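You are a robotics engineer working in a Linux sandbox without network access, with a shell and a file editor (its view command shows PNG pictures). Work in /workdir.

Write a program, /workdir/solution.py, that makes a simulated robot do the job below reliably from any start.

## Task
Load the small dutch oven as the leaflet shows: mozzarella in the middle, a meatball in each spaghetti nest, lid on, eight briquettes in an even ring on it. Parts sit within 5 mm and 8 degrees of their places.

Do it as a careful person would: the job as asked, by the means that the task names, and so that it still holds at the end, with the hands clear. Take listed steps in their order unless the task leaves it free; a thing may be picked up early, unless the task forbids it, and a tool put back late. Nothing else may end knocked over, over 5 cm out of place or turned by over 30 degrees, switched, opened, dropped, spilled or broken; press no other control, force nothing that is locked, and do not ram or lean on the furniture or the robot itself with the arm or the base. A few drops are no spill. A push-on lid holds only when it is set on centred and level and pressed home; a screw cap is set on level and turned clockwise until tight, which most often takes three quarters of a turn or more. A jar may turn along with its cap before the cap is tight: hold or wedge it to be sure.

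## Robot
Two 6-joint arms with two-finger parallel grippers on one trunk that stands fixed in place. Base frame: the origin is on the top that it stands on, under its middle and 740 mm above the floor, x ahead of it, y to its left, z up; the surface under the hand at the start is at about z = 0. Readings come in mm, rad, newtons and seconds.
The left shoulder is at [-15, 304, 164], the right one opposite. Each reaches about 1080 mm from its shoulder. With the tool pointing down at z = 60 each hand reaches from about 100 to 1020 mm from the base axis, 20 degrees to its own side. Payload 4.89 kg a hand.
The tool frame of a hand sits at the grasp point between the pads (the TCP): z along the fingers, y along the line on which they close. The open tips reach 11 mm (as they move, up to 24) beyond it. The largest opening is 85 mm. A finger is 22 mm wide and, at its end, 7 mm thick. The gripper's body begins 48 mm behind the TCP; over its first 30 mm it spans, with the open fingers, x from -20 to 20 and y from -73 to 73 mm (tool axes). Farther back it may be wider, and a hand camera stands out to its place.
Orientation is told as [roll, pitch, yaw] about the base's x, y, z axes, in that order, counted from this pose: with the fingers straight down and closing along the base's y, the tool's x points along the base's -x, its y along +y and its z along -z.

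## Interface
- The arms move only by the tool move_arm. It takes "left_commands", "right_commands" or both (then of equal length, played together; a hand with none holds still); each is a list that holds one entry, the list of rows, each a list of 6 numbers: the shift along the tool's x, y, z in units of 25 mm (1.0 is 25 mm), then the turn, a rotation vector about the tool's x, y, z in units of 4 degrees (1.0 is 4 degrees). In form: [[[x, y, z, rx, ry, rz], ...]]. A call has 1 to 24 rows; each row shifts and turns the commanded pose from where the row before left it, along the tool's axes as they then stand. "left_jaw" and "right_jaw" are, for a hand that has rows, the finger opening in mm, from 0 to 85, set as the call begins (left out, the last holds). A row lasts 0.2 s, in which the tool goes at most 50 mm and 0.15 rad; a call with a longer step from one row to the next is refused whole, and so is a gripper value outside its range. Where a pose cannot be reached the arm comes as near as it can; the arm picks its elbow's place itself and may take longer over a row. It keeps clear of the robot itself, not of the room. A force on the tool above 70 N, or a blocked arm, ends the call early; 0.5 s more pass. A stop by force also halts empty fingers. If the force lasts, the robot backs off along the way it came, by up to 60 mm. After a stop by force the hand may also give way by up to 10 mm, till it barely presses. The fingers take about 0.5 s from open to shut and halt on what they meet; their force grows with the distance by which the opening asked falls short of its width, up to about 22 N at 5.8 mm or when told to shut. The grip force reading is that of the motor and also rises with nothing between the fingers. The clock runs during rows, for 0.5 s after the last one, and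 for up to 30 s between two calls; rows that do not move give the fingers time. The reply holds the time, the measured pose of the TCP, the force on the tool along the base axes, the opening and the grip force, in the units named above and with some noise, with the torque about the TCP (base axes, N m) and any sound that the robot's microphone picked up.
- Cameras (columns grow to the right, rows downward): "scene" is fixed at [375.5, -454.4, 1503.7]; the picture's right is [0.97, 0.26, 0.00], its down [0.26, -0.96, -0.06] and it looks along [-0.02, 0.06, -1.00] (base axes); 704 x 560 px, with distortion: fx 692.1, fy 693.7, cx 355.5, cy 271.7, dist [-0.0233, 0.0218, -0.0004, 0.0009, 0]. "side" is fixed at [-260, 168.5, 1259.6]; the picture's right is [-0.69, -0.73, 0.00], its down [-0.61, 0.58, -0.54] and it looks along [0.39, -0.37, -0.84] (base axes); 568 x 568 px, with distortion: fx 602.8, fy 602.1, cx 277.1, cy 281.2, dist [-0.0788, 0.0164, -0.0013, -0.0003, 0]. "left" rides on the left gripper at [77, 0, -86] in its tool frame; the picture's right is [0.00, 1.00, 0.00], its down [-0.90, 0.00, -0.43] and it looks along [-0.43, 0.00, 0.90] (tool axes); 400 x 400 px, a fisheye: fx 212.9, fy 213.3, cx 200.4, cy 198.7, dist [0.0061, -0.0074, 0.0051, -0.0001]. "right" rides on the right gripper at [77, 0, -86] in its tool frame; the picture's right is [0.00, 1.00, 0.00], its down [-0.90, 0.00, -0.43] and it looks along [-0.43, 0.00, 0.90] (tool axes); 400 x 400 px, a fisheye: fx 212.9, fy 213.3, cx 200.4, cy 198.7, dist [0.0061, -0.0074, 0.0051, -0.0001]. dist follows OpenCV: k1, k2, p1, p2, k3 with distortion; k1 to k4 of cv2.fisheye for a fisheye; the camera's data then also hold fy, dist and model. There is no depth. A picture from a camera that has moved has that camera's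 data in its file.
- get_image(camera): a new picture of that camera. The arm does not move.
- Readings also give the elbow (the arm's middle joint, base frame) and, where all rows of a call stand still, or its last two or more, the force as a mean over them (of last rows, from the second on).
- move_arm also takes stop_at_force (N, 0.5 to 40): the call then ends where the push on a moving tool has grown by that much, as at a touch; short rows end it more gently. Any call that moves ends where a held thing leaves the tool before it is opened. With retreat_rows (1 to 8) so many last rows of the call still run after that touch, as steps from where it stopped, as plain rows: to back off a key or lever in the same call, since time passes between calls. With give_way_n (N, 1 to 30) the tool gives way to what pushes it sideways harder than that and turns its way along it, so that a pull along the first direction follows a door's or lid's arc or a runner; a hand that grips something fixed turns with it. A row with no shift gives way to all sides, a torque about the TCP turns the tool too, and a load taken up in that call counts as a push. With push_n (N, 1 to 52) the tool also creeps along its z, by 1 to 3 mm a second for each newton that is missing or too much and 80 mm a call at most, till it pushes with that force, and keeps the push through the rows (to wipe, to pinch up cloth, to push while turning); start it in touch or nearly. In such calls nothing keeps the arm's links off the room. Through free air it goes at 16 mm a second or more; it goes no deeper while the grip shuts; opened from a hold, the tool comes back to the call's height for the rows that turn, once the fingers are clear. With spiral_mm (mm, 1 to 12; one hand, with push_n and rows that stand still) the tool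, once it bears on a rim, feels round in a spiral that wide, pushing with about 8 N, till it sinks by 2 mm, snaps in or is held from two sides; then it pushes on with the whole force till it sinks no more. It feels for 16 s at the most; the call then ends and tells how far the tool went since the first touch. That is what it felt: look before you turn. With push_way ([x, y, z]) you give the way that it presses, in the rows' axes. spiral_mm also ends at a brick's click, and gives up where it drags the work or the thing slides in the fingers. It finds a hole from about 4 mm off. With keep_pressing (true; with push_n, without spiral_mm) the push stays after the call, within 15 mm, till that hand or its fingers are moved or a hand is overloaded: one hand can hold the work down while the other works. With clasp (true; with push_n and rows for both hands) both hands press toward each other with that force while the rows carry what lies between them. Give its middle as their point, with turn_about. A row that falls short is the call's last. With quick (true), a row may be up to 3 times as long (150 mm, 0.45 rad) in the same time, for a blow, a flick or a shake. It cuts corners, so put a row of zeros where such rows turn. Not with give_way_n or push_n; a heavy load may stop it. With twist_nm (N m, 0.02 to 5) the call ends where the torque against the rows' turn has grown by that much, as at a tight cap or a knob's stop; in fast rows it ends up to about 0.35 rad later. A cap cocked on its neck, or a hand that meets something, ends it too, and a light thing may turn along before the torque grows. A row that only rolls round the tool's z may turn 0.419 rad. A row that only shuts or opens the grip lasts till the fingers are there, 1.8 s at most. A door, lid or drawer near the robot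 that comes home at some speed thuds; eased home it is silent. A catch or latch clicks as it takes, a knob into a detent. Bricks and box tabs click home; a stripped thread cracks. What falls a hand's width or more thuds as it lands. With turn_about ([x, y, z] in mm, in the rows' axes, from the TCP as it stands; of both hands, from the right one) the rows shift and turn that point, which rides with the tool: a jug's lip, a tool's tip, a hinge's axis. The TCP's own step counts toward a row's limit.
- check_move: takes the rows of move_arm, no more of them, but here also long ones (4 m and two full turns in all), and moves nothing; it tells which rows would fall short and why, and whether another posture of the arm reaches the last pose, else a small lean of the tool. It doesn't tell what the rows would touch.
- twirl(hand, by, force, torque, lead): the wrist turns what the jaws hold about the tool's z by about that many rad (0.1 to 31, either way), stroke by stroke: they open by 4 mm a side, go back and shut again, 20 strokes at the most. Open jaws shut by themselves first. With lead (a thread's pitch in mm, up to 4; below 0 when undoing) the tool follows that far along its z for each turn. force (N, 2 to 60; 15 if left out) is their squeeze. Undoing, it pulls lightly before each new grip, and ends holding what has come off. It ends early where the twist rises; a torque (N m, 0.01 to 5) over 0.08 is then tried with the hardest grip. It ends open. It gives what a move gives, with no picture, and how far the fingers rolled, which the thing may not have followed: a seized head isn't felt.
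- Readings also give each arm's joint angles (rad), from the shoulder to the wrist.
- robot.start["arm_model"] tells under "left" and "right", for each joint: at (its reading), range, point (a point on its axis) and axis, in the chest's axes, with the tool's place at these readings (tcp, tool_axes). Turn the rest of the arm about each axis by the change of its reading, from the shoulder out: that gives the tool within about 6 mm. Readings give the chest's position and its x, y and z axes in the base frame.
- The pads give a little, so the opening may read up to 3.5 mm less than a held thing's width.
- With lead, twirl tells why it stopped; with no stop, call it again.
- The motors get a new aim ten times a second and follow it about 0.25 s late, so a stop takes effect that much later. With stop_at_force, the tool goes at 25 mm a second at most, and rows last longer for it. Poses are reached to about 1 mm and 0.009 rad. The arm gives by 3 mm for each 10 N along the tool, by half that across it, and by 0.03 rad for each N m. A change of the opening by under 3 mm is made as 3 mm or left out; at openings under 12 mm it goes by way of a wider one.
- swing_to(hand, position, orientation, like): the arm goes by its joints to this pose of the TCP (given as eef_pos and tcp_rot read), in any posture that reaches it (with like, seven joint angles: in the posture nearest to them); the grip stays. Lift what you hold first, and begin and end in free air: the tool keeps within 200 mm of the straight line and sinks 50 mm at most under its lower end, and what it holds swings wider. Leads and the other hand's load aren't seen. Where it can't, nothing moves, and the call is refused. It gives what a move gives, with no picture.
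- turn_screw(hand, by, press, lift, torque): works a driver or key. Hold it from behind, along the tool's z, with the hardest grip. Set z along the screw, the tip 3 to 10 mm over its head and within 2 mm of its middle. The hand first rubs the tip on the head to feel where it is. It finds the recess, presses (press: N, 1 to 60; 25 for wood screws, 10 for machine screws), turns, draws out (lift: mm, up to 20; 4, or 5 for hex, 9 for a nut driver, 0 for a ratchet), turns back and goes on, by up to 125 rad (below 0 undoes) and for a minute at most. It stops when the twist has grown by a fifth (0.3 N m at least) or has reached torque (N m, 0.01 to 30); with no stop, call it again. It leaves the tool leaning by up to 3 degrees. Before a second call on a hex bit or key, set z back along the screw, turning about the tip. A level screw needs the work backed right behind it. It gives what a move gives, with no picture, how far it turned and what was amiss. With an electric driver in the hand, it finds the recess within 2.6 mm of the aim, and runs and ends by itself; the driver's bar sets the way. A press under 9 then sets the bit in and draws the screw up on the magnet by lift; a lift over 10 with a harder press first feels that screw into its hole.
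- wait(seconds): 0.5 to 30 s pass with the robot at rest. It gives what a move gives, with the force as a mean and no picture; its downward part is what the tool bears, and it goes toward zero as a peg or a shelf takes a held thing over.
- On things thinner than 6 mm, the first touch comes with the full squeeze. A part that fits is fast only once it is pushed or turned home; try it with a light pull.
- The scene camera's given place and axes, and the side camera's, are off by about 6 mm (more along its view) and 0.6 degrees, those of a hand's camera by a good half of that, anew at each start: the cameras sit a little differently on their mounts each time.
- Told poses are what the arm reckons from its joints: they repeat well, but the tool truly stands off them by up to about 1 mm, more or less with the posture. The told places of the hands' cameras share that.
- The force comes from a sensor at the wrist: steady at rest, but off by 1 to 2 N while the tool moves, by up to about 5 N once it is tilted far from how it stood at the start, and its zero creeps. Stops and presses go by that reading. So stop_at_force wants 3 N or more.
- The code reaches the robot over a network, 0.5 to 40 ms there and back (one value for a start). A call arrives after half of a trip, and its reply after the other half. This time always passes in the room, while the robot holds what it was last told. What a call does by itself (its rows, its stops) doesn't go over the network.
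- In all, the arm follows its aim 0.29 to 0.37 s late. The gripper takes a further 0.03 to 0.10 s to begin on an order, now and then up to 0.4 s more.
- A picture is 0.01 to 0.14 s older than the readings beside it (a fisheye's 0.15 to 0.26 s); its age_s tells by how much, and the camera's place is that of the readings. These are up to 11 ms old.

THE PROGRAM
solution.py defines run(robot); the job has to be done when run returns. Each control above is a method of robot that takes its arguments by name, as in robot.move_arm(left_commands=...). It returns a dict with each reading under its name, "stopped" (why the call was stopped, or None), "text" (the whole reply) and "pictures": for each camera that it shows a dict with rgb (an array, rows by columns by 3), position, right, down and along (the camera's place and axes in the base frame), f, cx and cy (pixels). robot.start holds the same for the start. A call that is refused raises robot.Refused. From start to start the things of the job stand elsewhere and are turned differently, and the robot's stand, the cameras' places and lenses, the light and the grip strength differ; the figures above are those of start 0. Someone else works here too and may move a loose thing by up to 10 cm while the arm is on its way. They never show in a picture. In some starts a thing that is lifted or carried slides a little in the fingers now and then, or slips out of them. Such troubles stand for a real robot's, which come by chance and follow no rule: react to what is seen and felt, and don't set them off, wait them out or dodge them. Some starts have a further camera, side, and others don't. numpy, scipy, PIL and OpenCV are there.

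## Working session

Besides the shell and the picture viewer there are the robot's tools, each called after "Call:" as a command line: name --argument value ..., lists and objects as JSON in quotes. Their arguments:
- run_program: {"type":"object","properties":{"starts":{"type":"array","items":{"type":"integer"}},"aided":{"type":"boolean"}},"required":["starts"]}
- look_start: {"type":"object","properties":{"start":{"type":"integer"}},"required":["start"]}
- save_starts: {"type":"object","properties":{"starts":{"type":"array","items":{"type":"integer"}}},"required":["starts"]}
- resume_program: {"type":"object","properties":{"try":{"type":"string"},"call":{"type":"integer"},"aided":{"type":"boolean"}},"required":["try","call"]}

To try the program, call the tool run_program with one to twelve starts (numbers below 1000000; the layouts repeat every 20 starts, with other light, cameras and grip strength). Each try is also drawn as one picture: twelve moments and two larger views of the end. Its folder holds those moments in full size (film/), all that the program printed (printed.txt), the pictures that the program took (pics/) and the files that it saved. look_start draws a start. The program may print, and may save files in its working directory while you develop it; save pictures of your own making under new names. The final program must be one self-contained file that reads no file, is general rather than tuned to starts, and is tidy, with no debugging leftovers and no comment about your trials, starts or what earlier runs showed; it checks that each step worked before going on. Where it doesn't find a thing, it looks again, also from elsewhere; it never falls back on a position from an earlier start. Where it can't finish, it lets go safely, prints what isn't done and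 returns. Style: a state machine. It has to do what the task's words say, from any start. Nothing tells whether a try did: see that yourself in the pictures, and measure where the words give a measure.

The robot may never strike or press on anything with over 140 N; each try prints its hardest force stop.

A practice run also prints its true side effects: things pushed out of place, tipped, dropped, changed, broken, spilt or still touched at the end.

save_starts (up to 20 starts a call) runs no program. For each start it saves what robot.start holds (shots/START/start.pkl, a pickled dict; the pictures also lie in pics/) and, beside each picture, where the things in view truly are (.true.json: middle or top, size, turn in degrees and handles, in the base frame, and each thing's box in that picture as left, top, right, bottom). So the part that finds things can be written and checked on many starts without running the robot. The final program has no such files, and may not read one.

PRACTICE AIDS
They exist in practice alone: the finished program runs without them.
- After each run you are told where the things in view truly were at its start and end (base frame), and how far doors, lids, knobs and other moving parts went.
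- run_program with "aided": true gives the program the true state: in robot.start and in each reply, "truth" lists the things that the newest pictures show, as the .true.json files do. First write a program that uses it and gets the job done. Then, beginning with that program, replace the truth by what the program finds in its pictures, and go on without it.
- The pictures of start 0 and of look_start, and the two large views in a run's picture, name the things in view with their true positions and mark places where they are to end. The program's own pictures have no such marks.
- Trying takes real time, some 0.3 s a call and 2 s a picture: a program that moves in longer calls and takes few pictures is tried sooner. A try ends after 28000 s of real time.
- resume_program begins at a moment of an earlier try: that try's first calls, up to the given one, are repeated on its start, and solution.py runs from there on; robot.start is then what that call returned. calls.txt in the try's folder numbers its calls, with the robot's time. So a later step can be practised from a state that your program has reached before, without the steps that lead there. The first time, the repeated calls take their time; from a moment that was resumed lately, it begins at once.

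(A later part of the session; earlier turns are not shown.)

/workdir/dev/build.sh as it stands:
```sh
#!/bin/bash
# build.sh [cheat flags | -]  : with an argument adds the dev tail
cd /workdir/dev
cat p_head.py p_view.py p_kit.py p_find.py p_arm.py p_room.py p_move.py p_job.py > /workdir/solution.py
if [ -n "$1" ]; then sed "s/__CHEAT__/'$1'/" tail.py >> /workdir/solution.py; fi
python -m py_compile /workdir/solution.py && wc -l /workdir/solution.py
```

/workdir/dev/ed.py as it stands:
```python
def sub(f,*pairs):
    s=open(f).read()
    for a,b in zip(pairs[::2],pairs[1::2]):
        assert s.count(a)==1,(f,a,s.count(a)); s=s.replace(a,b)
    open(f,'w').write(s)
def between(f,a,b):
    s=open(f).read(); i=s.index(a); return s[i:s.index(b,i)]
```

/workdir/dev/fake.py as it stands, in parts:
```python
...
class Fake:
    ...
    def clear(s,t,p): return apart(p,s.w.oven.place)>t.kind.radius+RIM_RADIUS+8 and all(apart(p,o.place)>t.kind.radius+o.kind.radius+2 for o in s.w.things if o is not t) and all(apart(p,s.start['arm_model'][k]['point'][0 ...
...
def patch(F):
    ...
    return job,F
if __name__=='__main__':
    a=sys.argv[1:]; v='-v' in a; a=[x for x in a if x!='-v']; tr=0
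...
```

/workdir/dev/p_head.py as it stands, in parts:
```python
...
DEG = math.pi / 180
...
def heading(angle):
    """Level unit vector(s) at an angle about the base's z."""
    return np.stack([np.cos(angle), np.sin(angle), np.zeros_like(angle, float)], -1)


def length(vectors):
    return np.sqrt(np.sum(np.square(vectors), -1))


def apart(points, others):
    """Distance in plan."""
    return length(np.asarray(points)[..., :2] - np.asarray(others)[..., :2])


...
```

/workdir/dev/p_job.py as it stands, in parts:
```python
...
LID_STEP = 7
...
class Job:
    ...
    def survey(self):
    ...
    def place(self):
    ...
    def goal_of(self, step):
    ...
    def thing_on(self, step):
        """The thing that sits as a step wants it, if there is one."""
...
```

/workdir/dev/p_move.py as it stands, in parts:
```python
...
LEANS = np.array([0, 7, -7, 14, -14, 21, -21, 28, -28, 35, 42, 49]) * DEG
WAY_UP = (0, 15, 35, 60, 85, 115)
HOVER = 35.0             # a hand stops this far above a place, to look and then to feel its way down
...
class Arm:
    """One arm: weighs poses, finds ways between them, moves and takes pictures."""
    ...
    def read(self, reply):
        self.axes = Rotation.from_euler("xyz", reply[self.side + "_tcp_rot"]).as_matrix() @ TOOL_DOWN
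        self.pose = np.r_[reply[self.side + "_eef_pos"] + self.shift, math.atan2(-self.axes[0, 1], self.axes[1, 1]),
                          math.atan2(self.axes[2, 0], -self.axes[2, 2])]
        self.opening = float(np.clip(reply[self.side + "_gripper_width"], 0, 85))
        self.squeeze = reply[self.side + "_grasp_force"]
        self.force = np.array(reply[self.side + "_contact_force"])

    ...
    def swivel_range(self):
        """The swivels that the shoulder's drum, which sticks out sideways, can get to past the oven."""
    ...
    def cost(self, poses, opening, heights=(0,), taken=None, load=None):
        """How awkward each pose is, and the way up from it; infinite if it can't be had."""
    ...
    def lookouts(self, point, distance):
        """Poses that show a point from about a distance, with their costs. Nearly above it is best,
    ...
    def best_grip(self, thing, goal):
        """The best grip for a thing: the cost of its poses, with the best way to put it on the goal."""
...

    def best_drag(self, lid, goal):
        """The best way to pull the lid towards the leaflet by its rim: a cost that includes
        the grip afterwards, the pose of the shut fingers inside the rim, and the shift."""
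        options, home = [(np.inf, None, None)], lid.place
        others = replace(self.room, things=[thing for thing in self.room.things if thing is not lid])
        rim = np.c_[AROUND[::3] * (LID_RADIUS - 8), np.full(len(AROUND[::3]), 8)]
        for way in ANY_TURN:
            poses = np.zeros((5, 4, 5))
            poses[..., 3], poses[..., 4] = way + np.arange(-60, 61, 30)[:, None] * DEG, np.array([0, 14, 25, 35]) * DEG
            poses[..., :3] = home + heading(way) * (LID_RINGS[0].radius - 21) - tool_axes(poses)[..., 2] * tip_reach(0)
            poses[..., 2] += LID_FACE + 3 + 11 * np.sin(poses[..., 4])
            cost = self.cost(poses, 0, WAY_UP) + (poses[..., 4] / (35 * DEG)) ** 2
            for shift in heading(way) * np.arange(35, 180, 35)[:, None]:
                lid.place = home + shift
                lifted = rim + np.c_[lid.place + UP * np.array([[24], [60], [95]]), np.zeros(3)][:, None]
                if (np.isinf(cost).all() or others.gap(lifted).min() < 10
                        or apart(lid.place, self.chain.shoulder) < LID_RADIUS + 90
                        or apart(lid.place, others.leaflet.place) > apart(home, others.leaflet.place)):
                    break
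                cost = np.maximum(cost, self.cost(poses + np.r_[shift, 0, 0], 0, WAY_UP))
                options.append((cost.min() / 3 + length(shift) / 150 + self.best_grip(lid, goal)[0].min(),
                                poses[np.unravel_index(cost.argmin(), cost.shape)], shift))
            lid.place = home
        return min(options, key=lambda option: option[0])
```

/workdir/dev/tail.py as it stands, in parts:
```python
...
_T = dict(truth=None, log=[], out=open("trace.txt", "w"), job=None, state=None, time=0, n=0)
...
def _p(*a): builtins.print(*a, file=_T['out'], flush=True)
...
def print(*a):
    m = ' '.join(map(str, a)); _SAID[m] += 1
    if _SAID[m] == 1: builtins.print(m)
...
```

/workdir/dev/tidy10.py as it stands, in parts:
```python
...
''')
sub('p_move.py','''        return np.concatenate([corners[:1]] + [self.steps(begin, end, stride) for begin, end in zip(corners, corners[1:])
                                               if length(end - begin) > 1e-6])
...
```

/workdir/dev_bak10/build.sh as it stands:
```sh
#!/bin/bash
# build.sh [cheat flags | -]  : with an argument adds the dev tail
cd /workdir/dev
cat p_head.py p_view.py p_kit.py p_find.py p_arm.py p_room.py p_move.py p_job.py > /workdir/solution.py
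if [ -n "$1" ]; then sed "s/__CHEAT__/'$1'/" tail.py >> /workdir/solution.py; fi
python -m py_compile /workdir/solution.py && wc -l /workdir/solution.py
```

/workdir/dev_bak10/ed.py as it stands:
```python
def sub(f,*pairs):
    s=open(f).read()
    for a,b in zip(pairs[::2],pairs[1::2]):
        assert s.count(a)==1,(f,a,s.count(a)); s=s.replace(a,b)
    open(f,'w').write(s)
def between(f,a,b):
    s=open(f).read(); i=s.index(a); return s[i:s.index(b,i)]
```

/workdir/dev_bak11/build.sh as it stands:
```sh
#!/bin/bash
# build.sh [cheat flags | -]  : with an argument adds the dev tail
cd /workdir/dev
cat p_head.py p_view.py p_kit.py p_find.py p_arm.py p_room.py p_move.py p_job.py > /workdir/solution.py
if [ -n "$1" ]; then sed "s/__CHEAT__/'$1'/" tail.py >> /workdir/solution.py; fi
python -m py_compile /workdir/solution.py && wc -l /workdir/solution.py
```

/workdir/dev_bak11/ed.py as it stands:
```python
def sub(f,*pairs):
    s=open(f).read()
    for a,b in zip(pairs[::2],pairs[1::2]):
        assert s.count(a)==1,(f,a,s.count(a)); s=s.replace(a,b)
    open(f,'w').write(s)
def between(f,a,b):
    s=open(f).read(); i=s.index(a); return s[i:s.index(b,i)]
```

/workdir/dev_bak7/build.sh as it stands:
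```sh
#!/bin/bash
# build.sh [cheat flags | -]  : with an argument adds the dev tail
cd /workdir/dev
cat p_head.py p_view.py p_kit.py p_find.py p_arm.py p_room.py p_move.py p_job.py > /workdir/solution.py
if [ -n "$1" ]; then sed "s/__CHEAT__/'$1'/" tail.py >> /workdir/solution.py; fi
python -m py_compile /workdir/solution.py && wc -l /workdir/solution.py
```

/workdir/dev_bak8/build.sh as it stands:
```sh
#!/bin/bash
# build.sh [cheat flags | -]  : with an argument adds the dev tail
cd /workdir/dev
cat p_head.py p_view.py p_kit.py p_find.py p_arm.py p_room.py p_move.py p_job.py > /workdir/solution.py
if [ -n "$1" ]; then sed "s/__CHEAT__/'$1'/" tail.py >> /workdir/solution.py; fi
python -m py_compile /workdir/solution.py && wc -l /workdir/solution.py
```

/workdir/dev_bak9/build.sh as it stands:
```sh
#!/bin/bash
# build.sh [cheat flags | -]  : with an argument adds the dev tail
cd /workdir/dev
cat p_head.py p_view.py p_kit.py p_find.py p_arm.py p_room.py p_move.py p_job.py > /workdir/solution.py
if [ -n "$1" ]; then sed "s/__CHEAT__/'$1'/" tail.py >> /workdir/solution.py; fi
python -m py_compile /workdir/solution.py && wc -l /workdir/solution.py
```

```bash
cd /workdir/dev; cat > t80.py <<'E'
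from fake import *
from multiprocessing import Pool
def one(a):
    lay,ang,dist=a; cv2.setNumThreads(1)
    F=Fake(lay); patch(F); job=Job(F); job.survey(); room=job.room
    for t in F.w.things: room.add(t)
    for arm in (job.arm,job.arm.other): arm.pose=arm.rest
    lid=room.lid(); p=lid.place+heading(np.array(ang*DEG))*dist
    if dist and not F.clear(lid,p): return lay,ang,None
    lid.place=p; room.ground.append([*p[:2],119]); job.goal=job.goal_of(LID_STEP); job.arm.opening=85
    t0=time.time(); g=job.arm.best_grip(lid,job.goal)[0].min(); r='g%.1f'%g
    if g>AWKWARD:
        c,pose,sh=job.arm.best_drag(lid,job.goal); r+=' d%.1f'%c+('/%d'%length(sh) if pose is not None else '')+' %ds'%(time.time()-t0)
        if min(g,c)>12:
            L=job.arm.other; gl=L.best_grip(lid,job.goal)[0].min(); r+=' L%.1f/%.1f'%(gl,L.best_drag(lid,job.goal)[0])
    look=job.arm.lookouts(lid.middle,230)[1].min()
    return lay,ang,r+(' LOOK%.0f'%look if look>12 else '')
if __name__=='__main__':
    lays=[int(x) for x in sys.argv[1:]] or range(20)
    with Pool(2) as P:
        for lay in lays:
            R=P.map(one,[(lay,0,0)]+[(lay,a,100) for a in range(0,360,45)])
            print(lay,' | '.join('%s: %s'%(a if i else 'home',r) for i,(_,a,r) in enumerate(R) if r),flush=True)
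E
time python t80.py
```

```text
0 home: ginf d7.1/104 1s | 0: g5.2 d5.2/35 0s | 135: ginf d8.1/140 0s | 180: ginf dinf 0s Linf/inf | 225: ginf dinf 0s Linf/inf | 270: ginf d7.7/175 0s | 315: ginf d6.6/105 1s
1 home: g2.3 | 225: g2.4 | 270: g1.8
2 home: g3.1 | 0: g1.6 | 45: g1.6 | 90: g2.3 | 135: g4.5 | 180: g8.3 d4.0/175 4s | 225: g7.3 d4.0/140 5s | 270: g3.9 | 315: g2.2
3 home: ginf d6.1/104 1s | 0: g4.3 | 135: ginf d8.3/175 0s | 180: ginf dinf 0s Linf/inf | 225: ginf dinf 0s Linf/inf | 270: ginf d7.2/140 0s | 315: g7.3 d6.1/104 1s
4 home: g1.5 | 45: g0.1 | 135: g3.8 | 225: ginf d1.5/104 3s | 270: g0.6 | 315: g0.2
5 home: g1.7 | 45: g0.2 | 90: g0.3 | 135: g1.6 | 270: g5.6 d1.9/105 4s | 315: g0.7
6 home: g3.6 | 0: g2.1 | 45: g2.1 | 90: g2.8 | 135: g4.9 | 180: g6.7 d4.6/175 2s | 225: g6.2 d4.6/175 3s | 270: g4.3 | 315: g2.8
7 home: ginf d4.0/105 1s | 0: g2.9 | 45: g2.2 | 180: ginf d5.9/175 0s | 225: ginf d6.5/175 0s | 270: ginf d5.0/175 1s | 315: g6.1 d4.4/105 1s
8 home: g4.1 | 0: g2.3 | 45: g2.3 | 90: g3.2 | 135: g5.8 d4.6/140 2s | 225: g7.4 d4.9/175 2s | 270: g4.9 | 315: g3.1
9 home: ginf d11.5/70 0s | 90: g6.7 d8.8/35 0s | 180: ginf dinf 0s Linf/inf | 225: ginf dinf 0s Linf/inf | 270: ginf dinf 0s Linf/inf
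10 home: g0.5 | 90: g0.1 | 135: g0.8 | 180: g4.9 | 225: g4.6 | 270: g0.8
11 home: ginf d10.0/105 0s | 0: g7.6 d5.6/70 1s | 45: g8.1 d5.7/70 0s | 90: ginf dinf 0s Linf/inf | 135: ginf dinf 0s Linf/inf | 225: ginf dinf 0s Linf/inf | 270: ginf dinf 0s Linf/inf | 315: ginf d7.3/140 0s
12 home: g4.2 | 0: g2.0 | 45: g2.0 | 90: g3.3 | 270: g5.8 d4.4/140 4s | 315: g2.9
13 home: g0.3 | 135: g1.9 | 225: g1.9 | 270: g0.2
14 home: g2.6 | 0: g1.4 | 45: g1.3 | 135: g4.5 | 180: g6.1 d3.8/140 2s | 225: g5.6 d3.7/140 3s | 270: g3.4 | 315: g1.9
15 home: g1.5 | 45: g0.2 | 135: g1.2 | 270: ginf d1.9/105 3s | 315: g0.9
16 home: g1.2 | 225: g2.4 | 270: g0.6 | 315: g0.4
17 home: g4.8 | 0: g2.2 | 45: g2.2 | 90: g3.8 | 270: g6.4 d4.7/175 3s | 315: g3.3
18 home: g1.9 | 135: g2.9 | 270: g1.7 | 315: g0.2
19 home: g0.4 | 135: g1.2 | 225: g3.1 | 270: g0.4
real	0m53.999s
user	1m19.273s
sys	0m0.567s
```

```bash
cd /workdir/dev; cat > t81.py <<'E'
from fake import *
from multiprocessing import Pool
def one(lay):
    cv2.setNumThreads(1)
    F=Fake(lay); patch(F); job=Job(F); job.survey(); room=job.room
    for t in F.w.things: room.add(t)
    for arm in (job.arm,job.arm.other): arm.pose=arm.rest
    lid=room.lid(); home=lid.place.copy(); job.goal=job.goal_of(LID_STEP)
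    others=replace(room,things=[t for t in room.things if t is not lid]); rim=np.c_[AROUND[::3]*(LID_RADIUS-8),np.full(40,8)]
    out=['layout %d home %s yaw %.0f oven %s leaflet %s swivel %s'%(lay,home,lid.yaw/DEG,room.oven.place,room.leaflet.place,np.array(job.arm.swivel_range())/DEG)]
    ys=np.arange(150,-131,-35); out.append('      '+''.join('%6d'%(home[1]+dy) for dy in ys))
    for dx in range(175,-106,-35):
        row='%5d '%(home[0]+dx)
        for dy in ys:
            lid.place=home+[dx,dy,0]
            lifted=rim+np.c_[lid.place+UP*np.array([[24],[60],[95]]),np.zeros(3)][:,None]
            row+='     #' if others.gap(lifted).min()<10 else '%6.1f'%job.arm.best_grip(lid,job.goal)[0].min()
        out.append(row)
    return '\n'.join(out).replace('inf','  .')
if __name__=='__main__':
    with Pool(2) as P:
        for r in P.imap(one,[int(x) for x in sys.argv[1:]]): print(r)
E
python t81.py 0 9 11
```

```text
layout 0 home [ 244. -683.    0.] yaw 104 oven [ 324. -400.    0.] leaflet [ 488. -590.    0.] swivel [-50. 160.]
        -533  -568  -603  -638  -673  -708  -743  -778  -813
  419      #     #     #     #     #     #     #     #     #
  384      #     #     #     #     #     #     #     #     #
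  349      #     #     #     #   5.5   6.4   7.6   9.6     .
  314      #     #     #     #   6.3   7.6   9.5     .     .
  279      #     #     #     #   8.4     .     .     .     .
  244      #     #     #   8.4     .     .     .     .     .
  209      #     #   8.5     .     .     .     .     .     .
  174      #     .     .     .     .     .     .     .     .
  139      .     .     .     .     .     .     .     .     .
layout 9 home [ 286. -589.    0.] yaw 145 oven [ 274. -250.    0.] leaflet [ 454. -370.    0.] swivel [-20. 160.]
        -439  -474  -509  -544  -579  -614  -649  -684  -719
  461      #     #     #     #     #     #     #     #     .
  426      #     #     #     #     #     #     #     #     .
  391      #     #     #     #     #     #     #     #     .
  356      #     #     #     #     #     #     #     .     .
  321      #     #   7.6     .     .     .     .     .     .
  286      #     #   8.8     .     .     .     .     .     .
  251      #     #   9.2     .     .     .     .     .     .
  216      #     #     .     .     .     .     .     .     .
  181      #     .     .     .     .     .     .     .     .
layout 11 home [ 226. -663.    0.] yaw 171 oven [ 324. -350.    0.] leaflet [ 500. -534.    0.] swivel [-44. 160.]
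        -513  -548  -583  -618  -653  -688  -723  -758  -793
  401      #     #     #     #     #     #     #     #     #
  366      #     #     #   5.1   5.9   7.0     .     .     .
  331      #     #     #   6.6   7.4     .     .     .     .
  296      #     #     #     .     .     .     .     .     .
  261      #     #     #     .     .     .     .     .     .
  226      #     #     .     .     .     .     .     .     .
  191      #     .     .     .     .     .     .     .     .
  156      .     .     .     .     .     .     .     .     .
  121      .     .     .     .     .     .     .     .     .
```

```bash
cd /workdir/dev; python - <<'E'
from ed import *
sub('p_move.py','np.arange(35, 180, 35)[:, None]','np.arange(30, 310, 25)[:, None]')
s=open('t80.py').read().replace("for a in range(0,360,45)]","for a in range(90,316,25)]").replace("if dist and not F.clear(lid,p)","if dist and (apart(p,room.oven.place)<215 or apart(p,job.arm.chain.shoulder)<190 or p[0]<110)")
open('t80.py','w').write(s)
E
time python t80.py 0 3 7 9 11 2
```

```text
0 home: ginf d6.9/130 1s | 115: g8.2 d10.0/105 0s | 140: ginf d8.4/155 0s | 165: ginf d10.4/104 0s | 190: ginf dinf 0s Linf/inf | 215: ginf dinf 0s Linf/inf | 240: ginf dinf 0s Linf/inf | 265: ginf dinf 0s Linf/inf | 290: ginf d7.7/130 1s | 315: ginf d6.6/105 1s
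3 home: ginf d6.1/104 1s | 115: ginf dinf 0s Linf/inf | 140: ginf d7.1/155 0s | 165: ginf d8.1/155 0s | 190: ginf dinf 0s Linf/inf | 215: ginf dinf 0s Linf/inf | 240: ginf dinf 0s Linf/inf | 265: ginf d7.1/155 0s | 290: ginf d6.3/155 1s | 315: g7.3 d6.1/104 1s
7 home: ginf d4.0/105 2s | 190: ginf d6.1/180 0s | 215: ginf dinf 0s Linf/inf | 240: ginf d5.3/204 1s | 265: ginf d5.5/180 1s | 290: ginf d4.4/180 2s | 315: g6.1 d4.2/130 2s
9 home: ginf d10.4/80 0s | 90: g6.7 d8.8/30 0s | 115: g8.6 d9.2/55 0s | 165: ginf dinf 0s Linf/inf | 190: ginf dinf 0s Linf/inf | 215: ginf dinf 0s Linf/inf | 240: ginf dinf 0s Linf/inf | 265: ginf dinf 0s Linf/inf | 290: ginf dinf 0s Linf/inf | 315: ginf dinf 0s Linf/inf
11 home: ginf d8.0/130 0s | 90: ginf d11.6/130 0s | 115: ginf d11.0/130 0s | 140: ginf dinf 0s Linf/inf | 165: ginf dinf 0s Linf/inf | 190: ginf dinf 0s Linf/inf | 215: ginf dinf 0s Linf/inf | 240: ginf dinf 0s Linf/inf | 265: ginf dinf 0s Linf/inf | 290: ginf dinf 0s Linf/inf | 315: ginf d7.0/155 1s
2 home: g3.1 | 90: g2.3 | 115: g3.3 | 140: g5.3 d3.6/105 5s | 165: g7.1 d3.9/130 6s | 190: g8.5 d4.0/155 6s | 215: g8.6 d4.0/155 7s | 240: g5.9 d3.9/155 7s | 265: g4.1 | 290: g3.0 | 315: g2.2
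real	0m42.034s
user	1m11.465s
sys	0m0.319s
```

```bash
cd /workdir/dev; python - <<'E'
from ed import *
sub('p_move.py',between('p_move.py','    def best_drag(','            poses[..., :3] = home +'),
'''    def best_drag(self, lid, goal):
        """The best way to pull the lid towards the leaflet by its rim: a cost that includes the grip
        afterwards, the pose of the shut fingers inside the rim, and the shift. If no pull leads to a
        grip, the best is one that brings the lid nearest to the oven and the leaflet."""
        options, home = [(np.inf, None, None)], lid.place
        others = replace(self.room, things=[thing for thing in self.room.things if thing is not lid])
        rim = np.c_[AROUND[::3] * (LID_RADIUS - 8), np.full(len(AROUND[::3]), 8)]
        for way in ANY_TURN:
            poses = np.zeros((5, len(HOOK_LEANS), 5))
            poses[..., 3], poses[..., 4] = way + np.arange(-60, 61, 30)[:, None] * DEG, HOOK_LEANS
''',
'np.arange(30, 310, 25)[:, None]','np.arange(30, 210, 25)[:, None]',
'''                options.append((cost.min() / 3 + length(shift) / 150 + self.best_grip(lid, goal)[0].min(),
''','''                remote = 15 + (apart(lid.place, others.oven.place) + apart(lid.place, others.leaflet.place)) / 80
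                options.append((cost.min() / 3 + length(shift) / 150 + min(self.best_grip(lid, goal)[0].min(), remote),
''',
'''WAY_UP = (0''','''HOOK_LEANS = np.array([0, 14, 25, 35, 45, 55, 62]) * DEG
WAY_UP = (0''')
E
cat > t82.py <<'E'
from fake import *
from multiprocessing import Pool
def one(a):
    lay,ang,dist=a; cv2.setNumThreads(1)
    F=Fake(lay); patch(F); job=Job(F); job.survey(); room=job.room
    for t in F.w.things: room.add(t)
    for arm in (job.arm,job.arm.other): arm.pose=arm.rest
    lid=room.lid(); p=lid.place+heading(np.array(ang*DEG))*dist
    if dist and (apart(p,room.oven.place)<215 or apart(p,job.arm.chain.shoulder)<190 or p[0]<110): return lay,ang,None
    lid.place=p; job.goal=job.goal_of(LID_STEP); r=''
    for _ in range(5):
        room.ground.append([*lid.place[:2],119]); g=job.arm.best_grip(lid,job.goal)[0].min()
        if g<=AWKWARD: break
        c,pose,sh=job.arm.best_drag(lid,job.goal)
        if c>=g: break
        r+='%d@%.0f>'%(length(sh),pose[4]/DEG); lid.place=lid.place+sh
    return lay,ang,r+'g%.1f'%g
if __name__=='__main__':
    with Pool(2) as P:
        for lay in [int(x) for x in sys.argv[1:]]:
            R=P.map(one,[(lay,0,0)]+[(lay,a,100) for a in range(90,316,25)])
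            print(lay,' | '.join('%s: %s'%(a if i else 'home',r) for i,(_,a,r) in enumerate(R) if r),flush=True)
E
time python t82.py 0 3 7 9 11
```

```text
0 home: 130@35>g3.8 | 115: g8.2 | 140: 155@35>55@25>g3.7 | 165: 104@35>g7.0 | 190: 155@45>55@25>g4.3 | 215: 80@45>130@25>g4.5 | 240: 130@45>80@25>g4.1 | 265: 130@45>80@25>g3.7 | 290: 130@45>g4.8 | 315: 105@35>g4.2
3 home: 104@25>g3.7 | 115: 30@55>105@35>g5.0 | 140: 155@35>g4.4 | 165: 155@35>g4.9 | 190: 130@45>80@25>g3.5 | 215: 180@45>g4.2 | 240: 155@45>g4.9 | 265: 155@35>g4.0 | 290: 155@35>g3.4 | 315: 104@25>g3.7
7 home: 105@25>g2.0 | 190: 180@35>g2.9 | 215: 155@45>104@25>g1.9 | 240: 204@35>g1.8 | 265: 180@35>g2.1 | 290: 180@35>g1.4 | 315: 130@25>g1.7
9 home: 80@35>30@25>g6.0 | 90: g6.7 | 115: g8.6 | 165: ginf | 190: ginf | 215: ginf | 240: ginf | 265: ginf | 290: 55@55>55@45>80@45>g6.6 | 315: ginf
11 home: 130@45>g4.9 | 90: 130@35>80@25>g3.6 | 115: 130@35>55@25>g4.0 | 140: 130@35>105@25>g3.4 | 165: 55@55>130@35>55@25>g4.0 | 190: 30@55>104@45>104@35>g4.4 | 215: 30@55>80@45>105@35>80@25>g3.0 | 240: 30@55>80@45>130@35>g3.9 | 265: 30@55>105@45>105@25>g3.6 | 290: 155@45>30@25>g4.0 | 315: 155@35>g3.6
real	0m43.471s
user	1m19.559s
sys	0m0.363s
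```

```bash
cd /workdir/dev; python - <<'E'
from ed import *
sub('p_move.py','''+ (poses[..., 4] / (35 * DEG)) ** 2
''','''+ (HOOK_LEANS / (35 * DEG)) ** 6
''')
E
grep -n -A32 "def best_drag" p_move.py; python t82.py 0 3 9 11 | cut -c1-330; ./build.sh -
```

```text
278:    def best_drag(self, lid, goal):
279-        """The best way to pull the lid towards the leaflet by its rim: a cost that includes the grip
280-        afterwards, the pose of the shut fingers inside the rim, and the shift. If no pull leads to a
281-        grip, the best is one that brings the lid nearest to the oven and the leaflet."""
282-        options, home = [(np.inf, None, None)], lid.place
283-        others = replace(self.room, things=[thing for thing in self.room.things if thing is not lid])
284-        rim = np.c_[AROUND[::3] * (LID_RADIUS - 8), np.full(len(AROUND[::3]), 8)]
285-        for way in ANY_TURN:
286-            poses = np.zeros((5, len(HOOK_LEANS), 5))
287-            poses[..., 3], poses[..., 4] = way + np.arange(-60, 61, 30)[:, None] * DEG, HOOK_LEANS
288-            poses[..., :3] = home + heading(way) * (LID_RINGS[0].radius - 21) - tool_axes(poses)[..., 2] * tip_reach(0)
289-            poses[..., 2] += LID_FACE + 3 + 11 * np.sin(poses[..., 4])
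290-            cost = self.cost(poses, 0, WAY_UP) + (HOOK_LEANS / (35 * DEG)) ** 6
291-            for shift in heading(way) * np.arange(30, 210, 25)[:, None]:
292-                lid.place = home + shift
293-                lifted = rim + np.c_[lid.place + UP * np.array([[24], [60], [95]]), np.zeros(3)][:, None]
294-                if (np.isinf(cost).all() or others.gap(lifted).min() < 10
295-                        or apart(lid.place, self.chain.shoulder) < LID_RADIUS + 90
296-                        or apart(lid.place, others.leaflet.place) > apart(home, others.leaflet.place)):
297-                    break
298-                cost = np.maximum(cost, self.cost(poses + np.r_[shift, 0, 0], 0, WAY_UP))
299-                remote = 15 + (apart(lid.place, others.oven.place) + apart(lid.place, others.leaflet.place)) / 80
300-                options.append((cost.min() / 3 + length(shift) / 150 + min(self.best_grip(lid, goal)[0].min(), remote),
301-                                poses[np.unravel_index(cost.argmin(), cost.shape)], shift))
302-            lid.place = home
303-        return min(options, key=lambda option: option[0])
304-
305-
0 home: 130@35>g3.8 | 115: g8.2 | 140: 155@35>55@25>g3.7 | 165: 104@35>g7.0 | 190: 155@45>55@25>g4.3 | 215: 80@45>130@25>g4.5 | 240: 130@45>80@25>g4.1 | 265: 130@45>80@25>g3.7 | 290: 130@35>g4.8 | 315: 105@25>g4.2
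3 home: 104@25>g3.7 | 115: 30@55>105@25>g5.0 | 140: 155@35>g4.4 | 165: 155@35>g4.9 | 190: 130@45>80@25>g3.5 | 215: 180@45>g4.2 | 240: 155@45>g4.9 | 265: 155@35>g4.0 | 290: 155@35>g3.4 | 315: 104@25>g3.7
9 home: 80@35>30@25>g6.0 | 90: g6.7 | 115: g8.6 | 165: ginf | 190: ginf | 215: ginf | 240: ginf | 265: ginf | 290: 55@55>55@45>55@35>30@25>g6.1 | 315: ginf
11 home: 130@35>g4.9 | 90: 130@35>80@25>g3.6 | 115: 130@35>55@25>g4.0 | 140: 130@35>105@25>g3.4 | 165: 55@55>130@35>55@25>g4.0 | 190: 30@55>104@45>104@25>g4.4 | 215: 30@55>80@45>105@35>80@25>g3.0 | 240: 30@55>80@45>130@35>g3.9 | 265: 30@55>105@45>105@25>g3.6 | 290: 155@45>30@25>g4.0 | 315: 155@35>g3.6
1755 /workdir/solution.py
```

Call:
run_program --starts '[151]' --aided true

```text
start 151: the program ran to its end; ended at 742 s after 432 calls; force stops 0; side effects: none; picture: runs/057_start151/film.png
truly, at the start (base frame, mm): small oven lid middle [226.0, -663.0, 26.0], turned 171.0 degrees; mozzarella piece middle [182.0, 16.0, 15.0], turned 95.0 degrees; spaghetti nest middle [252.0, 14.0, 17.0], turned -85.0 degrees; frozen meatball middle [187.0, -44.0, 18.0], turned -85.0 degrees; spaghetti nest middle [260.0, -68.0, 17.0], turned -15.0 degrees; frozen meatball middle [193.0, -104.0, 18.0], turned 15.0 degrees; spaghetti nest middle [267.0, -149.0, 17.0], turned 55.0 degrees; frozen meatball middle [198.0, -164.0, 18.0], turned 115.0 degrees; quick-light briquette middle [482.0, 57.0, 17.0], turned -103.0 degrees; quick-light briquette middle [466.0, -9.0, 17.0], turned -98.0 degrees; quick-light briquette middle [450.0, -75.0, 17.0], turned -105.0 degrees; quick-light briquette middle [434.0, -141.0, 17.0], turned -108.0 degrees; quick-light briquette middle [548.0, 41.0, 17.0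], turned -110.0 degrees; quick-light briquette middle [532.0, -25.0, 17.0], turned -109.0 degrees; quick-light briquette middle [516.0, -91.0, 17.0], turned -104.0 degrees; quick-light briquette middle [501.0, -157.0, 17.0], turned -110.0 degrees
truly, at the end (base frame, mm): small oven lid middle [325.0, -349.0, 124.0], turned 90.0 degrees; mozzarella piece middle [325.0, -349.0, 44.0], turned 50.0 degrees; spaghetti nest middle [299.0, -396.0, 46.0], turned 155.0 degrees; frozen meatball middle [378.0, -349.0, 58.0], turned -144.0 degrees; spaghetti nest middle [300.0, -304.0, 46.0], turned -14.0 degrees; frozen meatball middle [300.0, -303.0, 58.0], turned -30.0 degrees; spaghetti nest middle [377.0, -350.0, 46.0], turned -34.0 degrees; frozen meatball middle [300.0, -397.0, 58.0], turned 102.0 degrees; quick-light briquette middle [396.0, -349.0, 123.0], turned -90.0 degrees; quick-light briquette middle [376.0, -400.0, 123.0], turned -135.0 degrees; quick-light briquette middle [274.0, -300.0, 123.0], turned -135.0 degrees; quick-light briquette middle [325.0, -420.0, 123.0], turned -180.0 degrees; quick-light briquette middle [374.0, -299.0, 123.0], turned 135.0 degrees; quick-light briquette middle [325.0, -278.0, 123.0], turned -180.0 degrees; quick-light briquette middle [255.0, -350.0, 123.0], turned 90.0 degrees; quick-light briquette middle [275.0, -400.0, 123.0], turned -135.0 degrees
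The oven is loaded.
time 742 calls 432 pics 76 cpu 66 snags 0 retries {} repeats []
```

```bash
cd /workdir/dev; awk '/^APPROACH.*lid/{f=1} f{print} /^PLACE.*lid/{exit}' ../runs/057_start151/trace.txt | cut -c1-170 | head -70
```

```text
APPROACH t=335 call=191 right lid
    pic 33 call 194 right [ 278.2 -572.6  120.8] [60.  37.1]
   thing [ 226.  -663.1    0. ] q1.00 err [-0.  -0.1  0. ] y0
DRAG t=340 call=194 right lid
      195 jaw 0.00 [ 278.1 -573.1  120.8] F [ 2.5 -0.3 -0.8] w 0.0 g 19.4  
      198 rows 8 [ 301.  -612.3   40.2] F [ 2.7 -0.2 -1.2] w 0.0 g 19.9  
APPROACH t=358 call=202 right lid
    pic 34 call 205 right [ 360.1 -519.8  139.6] [75.  25.1]
   thing [ 332.4 -600.8    0. ] q1.00 err [0.4 0.2 0. ] y0
DRAG t=360 call=205 right lid
      206 jaw 0.00 [ 360.1 -520.3  139.5] F [ 1.6 -0.7 -0.2] w 0.0 g 16.9  
      209 rows 9 [ 410.3 -570.5   40.6] F [ 2.2 -0.2 -1. ] w 0.0 g 17.0  
APPROACH t=376 call=213 right lid
    pic 35 call 216 right [ 415.7 -578.2  154.8] [14.8 13.1]
   thing [ 353.4 -593.7    0. ] q1.00 err [0.4 0.3 0. ] y1
PICK t=379 call=216 right lid
      217 jaw 68.00 [ 415.6 -578.7  154.7] F [ 1.3  0.2 -0.4] w 68.3 g 0.2  
    pic 36 call 220 right [ 352.9 -591.4   84.5] [79.9 28. ]
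   lid fit (array([ 353.4, -593.7,    0. ]), 0.0, np.float64(169.5)) [([353.0, -594.0, 26.0], 0, 169.0)]
      221 rows 4 [ 354.3 -591.9   71.5] F [ 1.4  0.  -0.3] w 68.3 g 0.1  
      222 rows 10 [ 353.8 -592.    49.2] F [ 1.4 -0.3 -0.3] w 68.3 g 0.0  
      223 jaw 0.00 [ 353.5 -591.7   49.1] F [2.7 1.1 0.4] w 52.1 g 23.7  
   thing [ 353.4 -593.7    0. ] q1.00 err [0.4 0.3 0. ] y1
PLACE t=392 call=224 right lid
```

```bash
cd /workdir/dev; cat > x15.py <<'E'

_ALL = HOOK_LEANS; _FORCE = [62, 55, 45]
def _open(self):
    self.done = {LID_STEP} if self.thing_on(LID_STEP) else set()
    return None if self.done else LID_STEP
Job.open_step = _open
_dr, _bd = Job.drag, Arm.best_drag
def _drag(self):
    global HOOK_LEANS
    while _FORCE:
        HOOK_LEANS = np.array([_FORCE.pop(0)]) * DEG
        c, pose, shift = _bd(self.arm, self.thing, self.goal); HOOK_LEANS = _ALL
        if pose is None: _p('   no hook'); continue
        shift = shift / length(shift) * 30
        _p('   HOOK', pose[:3], pose[3:] / DEG, 'from', self.thing.place, 'to', self.thing.place + shift)
        Arm.best_drag = lambda *a: (0, pose, shift)
        try: return _dr(self)
        finally: Arm.best_drag = _bd
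    return _dr(self)
Job.drag = _drag
_sl = Arm.slide
def _slide(self, pose, stride, touch=None):
    r = _sl(self, pose, stride, touch)
    if _T['state'] == 'drag': _p('      slid', self.pose[:3], 'F', self.force)
    return r
Arm.slide = _slide
E
./build.sh -; cat x15.py >> ../solution.py
```

```text
1755 /workdir/solution.py
```

Call:
run_program --starts '[151,140]' --aided true

```text
start 151: the program ran to its end; ended at 138 s after 78 calls; force stops 0; side effects: none; picture: runs/058_start151/film.png
truly, at the start (base frame, mm): small oven lid middle [226.0, -663.0, 26.0], turned 171.0 degrees; mozzarella piece middle [182.0, 16.0, 15.0], turned 95.0 degrees; spaghetti nest middle [252.0, 14.0, 17.0], turned -85.0 degrees; frozen meatball middle [187.0, -44.0, 18.0], turned -85.0 degrees; spaghetti nest middle [260.0, -68.0, 17.0], turned -15.0 degrees; frozen meatball middle [193.0, -104.0, 18.0], turned 15.0 degrees; spaghetti nest middle [267.0, -149.0, 17.0], turned 55.0 degrees; frozen meatball middle [198.0, -164.0, 18.0], turned 115.0 degrees; quick-light briquette middle [482.0, 57.0, 17.0], turned -103.0 degrees; quick-light briquette middle [466.0, -9.0, 17.0], turned -98.0 degrees; quick-light briquette middle [450.0, -75.0, 17.0], turned -105.0 degrees; quick-light briquette middle [434.0, -141.0, 17.0], turned -108.0 degrees; quick-light briquette middle [548.0, 41.0, 17.0], turned -110.0 degrees; quick-light briquette middle [532.0, -25.0, 17.0], turned -109.0 degrees; quick-light briquette middle [516.0, -91.0, 17.0], turned -104.0 degrees; quick-light briquette middle [501.0, -157.0, 17.0], turned -110.0 degrees
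truly, at the end (base frame, mm): small oven lid middle [325.0, -349.0, 124.0], turned 90.0 degrees; mozzarella piece middle [182.0, 16.0, 15.0], turned 95.0 degrees; spaghetti nest middle [252.0, 14.0, 17.0], turned -85.0 degrees; frozen meatball middle [187.0, -44.0, 18.0], turned -85.0 degrees; spaghetti nest middle [260.0, -68.0, 17.0], turned -15.0 degrees; frozen meatball middle [193.0, -104.0, 18.0], turned 15.0 degrees; spaghetti nest middle [267.0, -149.0, 17.0], turned 55.0 degrees; frozen meatball middle [198.0, -164.0, 18.0], turned 115.0 degrees; quick-light briquette middle [482.0, 57.0, 17.0], turned -103.0 degrees; quick-light briquette middle [466.0, -9.0, 17.0], turned -98.0 degrees; quick-light briquette middle [450.0, -75.0, 17.0], turned -105.0 degrees; quick-light briquette middle [434.0, -141.0, 17.0], turned -108.0 degrees; quick-light briquette middle [548.0, 41.0, 17.0], turned -110.0 degrees; quick-light briquette middle [532.0, -25.0, 17.0], turned -109.0 degrees; quick-light briquette middle [516.0, -91.0, 17.0], turned -104.0 degrees; quick-light briquette middle [501.0, -157.0, 17.0], turned -110.0 degrees
Not done: 1 x mozzarella, 3 x nest, 3 x meatball, 8 x briquette
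time 138 calls 78 pics 12 cpu 18 snags 0 retries {} repeats []

start 140: the program ran to its end; ended at 135 s after 76 calls; force stops 0; side effects: none; picture: runs/058_start140/film.png
truly, at the start (base frame, mm): small oven lid middle [244.0, -683.0, 26.0], turned 104.0 degrees; mozzarella piece middle [240.0, -7.0, 15.0], turned 65.0 degrees; spaghetti nest middle [300.0, -44.0, 17.0], turned -115.0 degrees; frozen meatball middle [214.0, -61.0, 18.0], turned -115.0 degrees; spaghetti nest middle [265.0, -118.0, 17.0], turned -45.0 degrees; frozen meatball middle [188.0, -116.0, 18.0], turned -15.0 degrees; spaghetti nest middle [230.0, -193.0, 17.0], turned 25.0 degrees; frozen meatball middle [163.0, -170.0, 18.0], turned 85.0 degrees; quick-light briquette middle [436.0, -4.0, 17.0], turned -83.0 degrees; quick-light briquette middle [443.0, -72.0, 17.0], turned -79.0 degrees; quick-light briquette middle [450.0, -140.0, 17.0], turned -86.0 degrees; quick-light briquette middle [457.0, -207.0, 17.0], turned -89.0 degrees; quick-light briquette middle [504.0, 3.0, 17.0], turned -91.0 degrees; quick-light briquette middle [511.0, -65.0, 17.0], turned -90.0 degrees; quick-light briquette middle [517.0, -133.0, 17.0], turned -85.0 degrees; quick-light briquette middle [524.0, -200.0, 17.0], turned -91.0 degrees
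truly, at the end (base frame, mm): small oven lid middle [324.0, -401.0, 124.0], turned 89.0 degrees; mozzarella piece middle [240.0, -7.0, 15.0], turned 65.0 degrees; spaghetti nest middle [300.0, -44.0, 17.0], turned -115.0 degrees; frozen meatball middle [214.0, -61.0, 18.0], turned -115.0 degrees; spaghetti nest middle [265.0, -118.0, 17.0], turned -45.0 degrees; frozen meatball middle [188.0, -116.0, 18.0], turned -15.0 degrees; spaghetti nest middle [230.0, -193.0, 17.0], turned 25.0 degrees; frozen meatball middle [163.0, -170.0, 18.0], turned 85.0 degrees; quick-light briquette middle [436.0, -4.0, 17.0], turned -83.0 degrees; quick-light briquette middle [443.0, -72.0, 17.0], turned -79.0 degrees; quick-light briquette middle [450.0, -140.0, 17.0], turned -86.0 degrees; quick-light briquette middle [457.0, -207.0, 17.0], turned -89.0 degrees; quick-light briquette middle [504.0, 3.0, 17.0], turned -91.0 degrees; quick-light briquette middle [511.0, -65.0, 17.0], turned -90.0 degrees; quick-light briquette middle [517.0, -133.0, 17.0], turned -85.0 degrees; quick-light briquette middle [524.0, -200.0, 17.0], turned -91.0 degrees
Not done: 1 x mozzarella, 3 x nest, 3 x meatball, 8 x briquette
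time 135 calls 76 pics 12 cpu 21 snags 0 retries {} repeats []
```

```bash
cd /workdir/dev; ./build.sh; for s in 151 140; do echo == $s; grep -E "HOOK|no hook|slid|SNAG|^   thing|^DRAG|^PICK" ../runs/058_start$s/trace.txt | cut -c1-130; done
```

```text
1663 /workdir/solution.py
== 151
   thing [ 226.1 -663.     0. ] q1.00 err [0.1 0.  0. ] y0
   no hook
   HOOK [ 284.9 -595.3   37. ] [ 0. 55.] from [ 226.1 -663.     0. ] to [ 241.1 -637.     0. ]
DRAG t=43 call=23 right lid
      slid [ 285.2 -595.6   37.3] F [ 2.1 -0.7 -1.8]
      slid [ 301.9 -566.    40. ] F [-3.1 -8.8 10.8]
      slid [ 301.3 -567.3   38.4] F [ 2.2 -0.4 16.5]
      slid [ 300.2 -566.7   79. ] F [ 2.1  0.4 -2.1]
   thing [ 238.1 -644.1    0. ] q1.00 err [0.1 0.9 0. ] y-6
   HOOK [ 318.  -607.4   39. ] [75. 45.] from [ 238.1 -644.1    0. ] to [ 267.1 -636.3    0. ]
DRAG t=67 call=35 right lid
      slid [ 317.7 -607.2   38.7] F [ 2.  -0.1 -0.4]
      slid [ 351.3 -599.3   42.1] F [-7.6 -1.8  9.9]
      slid [ 349.8 -599.2   40. ] F [ 3.4 -0.2  9.6]
      slid [ 348.3 -598.9   81.1] F [ 2.   0.7 -2.2]
   thing [ 258.3 -637.7    0. ] q1.00 err [0.3 0.3 0. ] y0
DRAG t=85 call=46 right lid
      slid [ 340.8 -609.4   40.3] F [ 1.7 -0.5 -0.4]
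      slid [ 446.7 -582.2   42.5] F [-5.8 -1.3  5.9]
      slid [ 444.5 -582.    38.5] F [ 2.  -0.2 -0.7]
      slid [ 444.2 -581.8   83.4] F [ 1.7 -0.5 -2. ]
   thing [ 353.5 -609.9    0. ] q1.00 err [0.5 1.1 0. ] y1
PICK t=104 call=57 right lid
   thing [ 353.6 -610.     0. ] q1.00 err [0.6 1.  0. ] y1
== 140
   thing [ 244.4 -683.9    0. ] q1.00 err [ 0.4 -0.9  0. ] y0
   no hook
   HOOK [ 332.4 -666.8   37. ] [60. 55.] from [ 244.4 -683.9    0. ] to [ 274.4 -683.9    0. ]
DRAG t=42 call=22 right lid
      slid [ 333.1 -666.8   37.2] F [ 1.1  2.5 -0.5]
      slid [ 366.8 -667.1   39.9] F [-8.2  2.5 11. ]
      slid [ 365.5 -666.5   38.6] F [ 2.4  2.  11.5]
      slid [ 364.1 -666.4   79.1] F [ 1.4  2.3 -1.4]
   thing [ 267.  -682.8    0. ] q1.00 err [ 0.  -0.8  0. ] y1
   HOOK [ 347.  -646.1   39. ] [75. 45.] from [ 267.  -682.8    0. ] to [ 296. -675.    0.]
DRAG t=60 call=33 right lid
      slid [ 346.6 -646.4   38.4] F [1.6 2.4 0.4]
      slid [ 379.9 -638.1   42.5] F [-7.  -0.3  8.4]
      slid [ 378.4 -637.9   40.4] F [ 1.4 -0.6 12.3]
      slid [ 377.7 -637.6   81.4] F [ 1.5  2.1 -0.4]
   thing [ 286.8 -676.6    0. ] q1.00 err [-0.2 -0.6  0. ] y0
DRAG t=81 call=44 right lid
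      slid [ 368.7 -649.2   39.5] F [ 0.7  0.9 -0.7]
      slid [ 451.4 -628.6   44.5] F [-7.4 -1.6  6.8]
      slid [ 448.2 -627.9   37.9] F [-1.2  0.   2.1]
      slid [ 448.1 -627.5   83.3] F [ 0.6  0.7 -1. ]
   thing [ 356.8 -657.2    0. ] q1.00 err [ 0.8 -1.2  0. ] y0
PICK t=100 call=55 right lid
   thing [ 356.9 -657.1    0. ] q1.00 err [ 0.9 -1.1  0. ] y0
```

```bash
cd /workdir/dev; grep -n "HOOK_LEANS" *.py; wc -l ../solution.py; diff ../solution.py ../solution_056.py | head -150
```

```text
p_move.py:8:HOOK_LEANS = np.array([0, 14, 25, 35, 45, 55, 62]) * DEG
p_move.py:286:            poses = np.zeros((5, len(HOOK_LEANS), 5))
p_move.py:287:            poses[..., 3], poses[..., 4] = way + np.arange(-60, 61, 30)[:, None] * DEG, HOOK_LEANS
p_move.py:290:            cost = self.cost(poses, 0, WAY_UP) + (HOOK_LEANS / (35 * DEG)) ** 6
x15.py:2:_ALL = HOOK_LEANS; _FORCE = [62, 55, 45]
x15.py:9:    global HOOK_LEANS
x15.py:11:        HOOK_LEANS = np.array([_FORCE.pop(0)]) * DEG
x15.py:12:        c, pose, shift = _bd(self.arm, self.thing, self.goal); HOOK_LEANS = _ALL
1663 ../solution.py
866d865
< HOOK_LEANS = np.array([0, 14, 25, 35, 45, 55, 62]) * DEG
1137,1139c1136,1137
<         """The best way to pull the lid towards the leaflet by its rim: a cost that includes the grip
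<         afterwards, the pose of the shut fingers inside the rim, and the shift. If no pull leads to a
<         grip, the best is one that brings the lid nearest to the oven and the leaflet."""
---
>         """The best way to pull the lid towards the leaflet by its rim: a cost that includes
>         the grip afterwards, the pose of the shut fingers inside the rim, and the shift."""
1144,1145c1142,1143
<             poses = np.zeros((5, len(HOOK_LEANS), 5))
<             poses[..., 3], poses[..., 4] = way + np.arange(-60, 61, 30)[:, None] * DEG, HOOK_LEANS
---
>             poses = np.zeros((5, 4, 5))
>             poses[..., 3], poses[..., 4] = way + np.arange(-60, 61, 30)[:, None] * DEG, np.array([0, 14, 25, 35]) * DEG
1148,1149c1146,1147
<             cost = self.cost(poses, 0, WAY_UP) + (HOOK_LEANS / (35 * DEG)) ** 6
<             for shift in heading(way) * np.arange(30, 210, 25)[:, None]:
---
>             cost = self.cost(poses, 0, WAY_UP) + (poses[..., 4] / (35 * DEG)) ** 2
>             for shift in heading(way) * np.arange(35, 180, 35)[:, None]:
1157,1158c1155
<                 remote = 15 + (apart(lid.place, others.oven.place) + apart(lid.place, others.leaflet.place)) / 80
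<                 options.append((cost.min() / 3 + length(shift) / 150 + min(self.best_grip(lid, goal)[0].min(), remote),
---
>                 options.append((cost.min() / 3 + length(shift) / 150 + self.best_grip(lid, goal)[0].min(),
```

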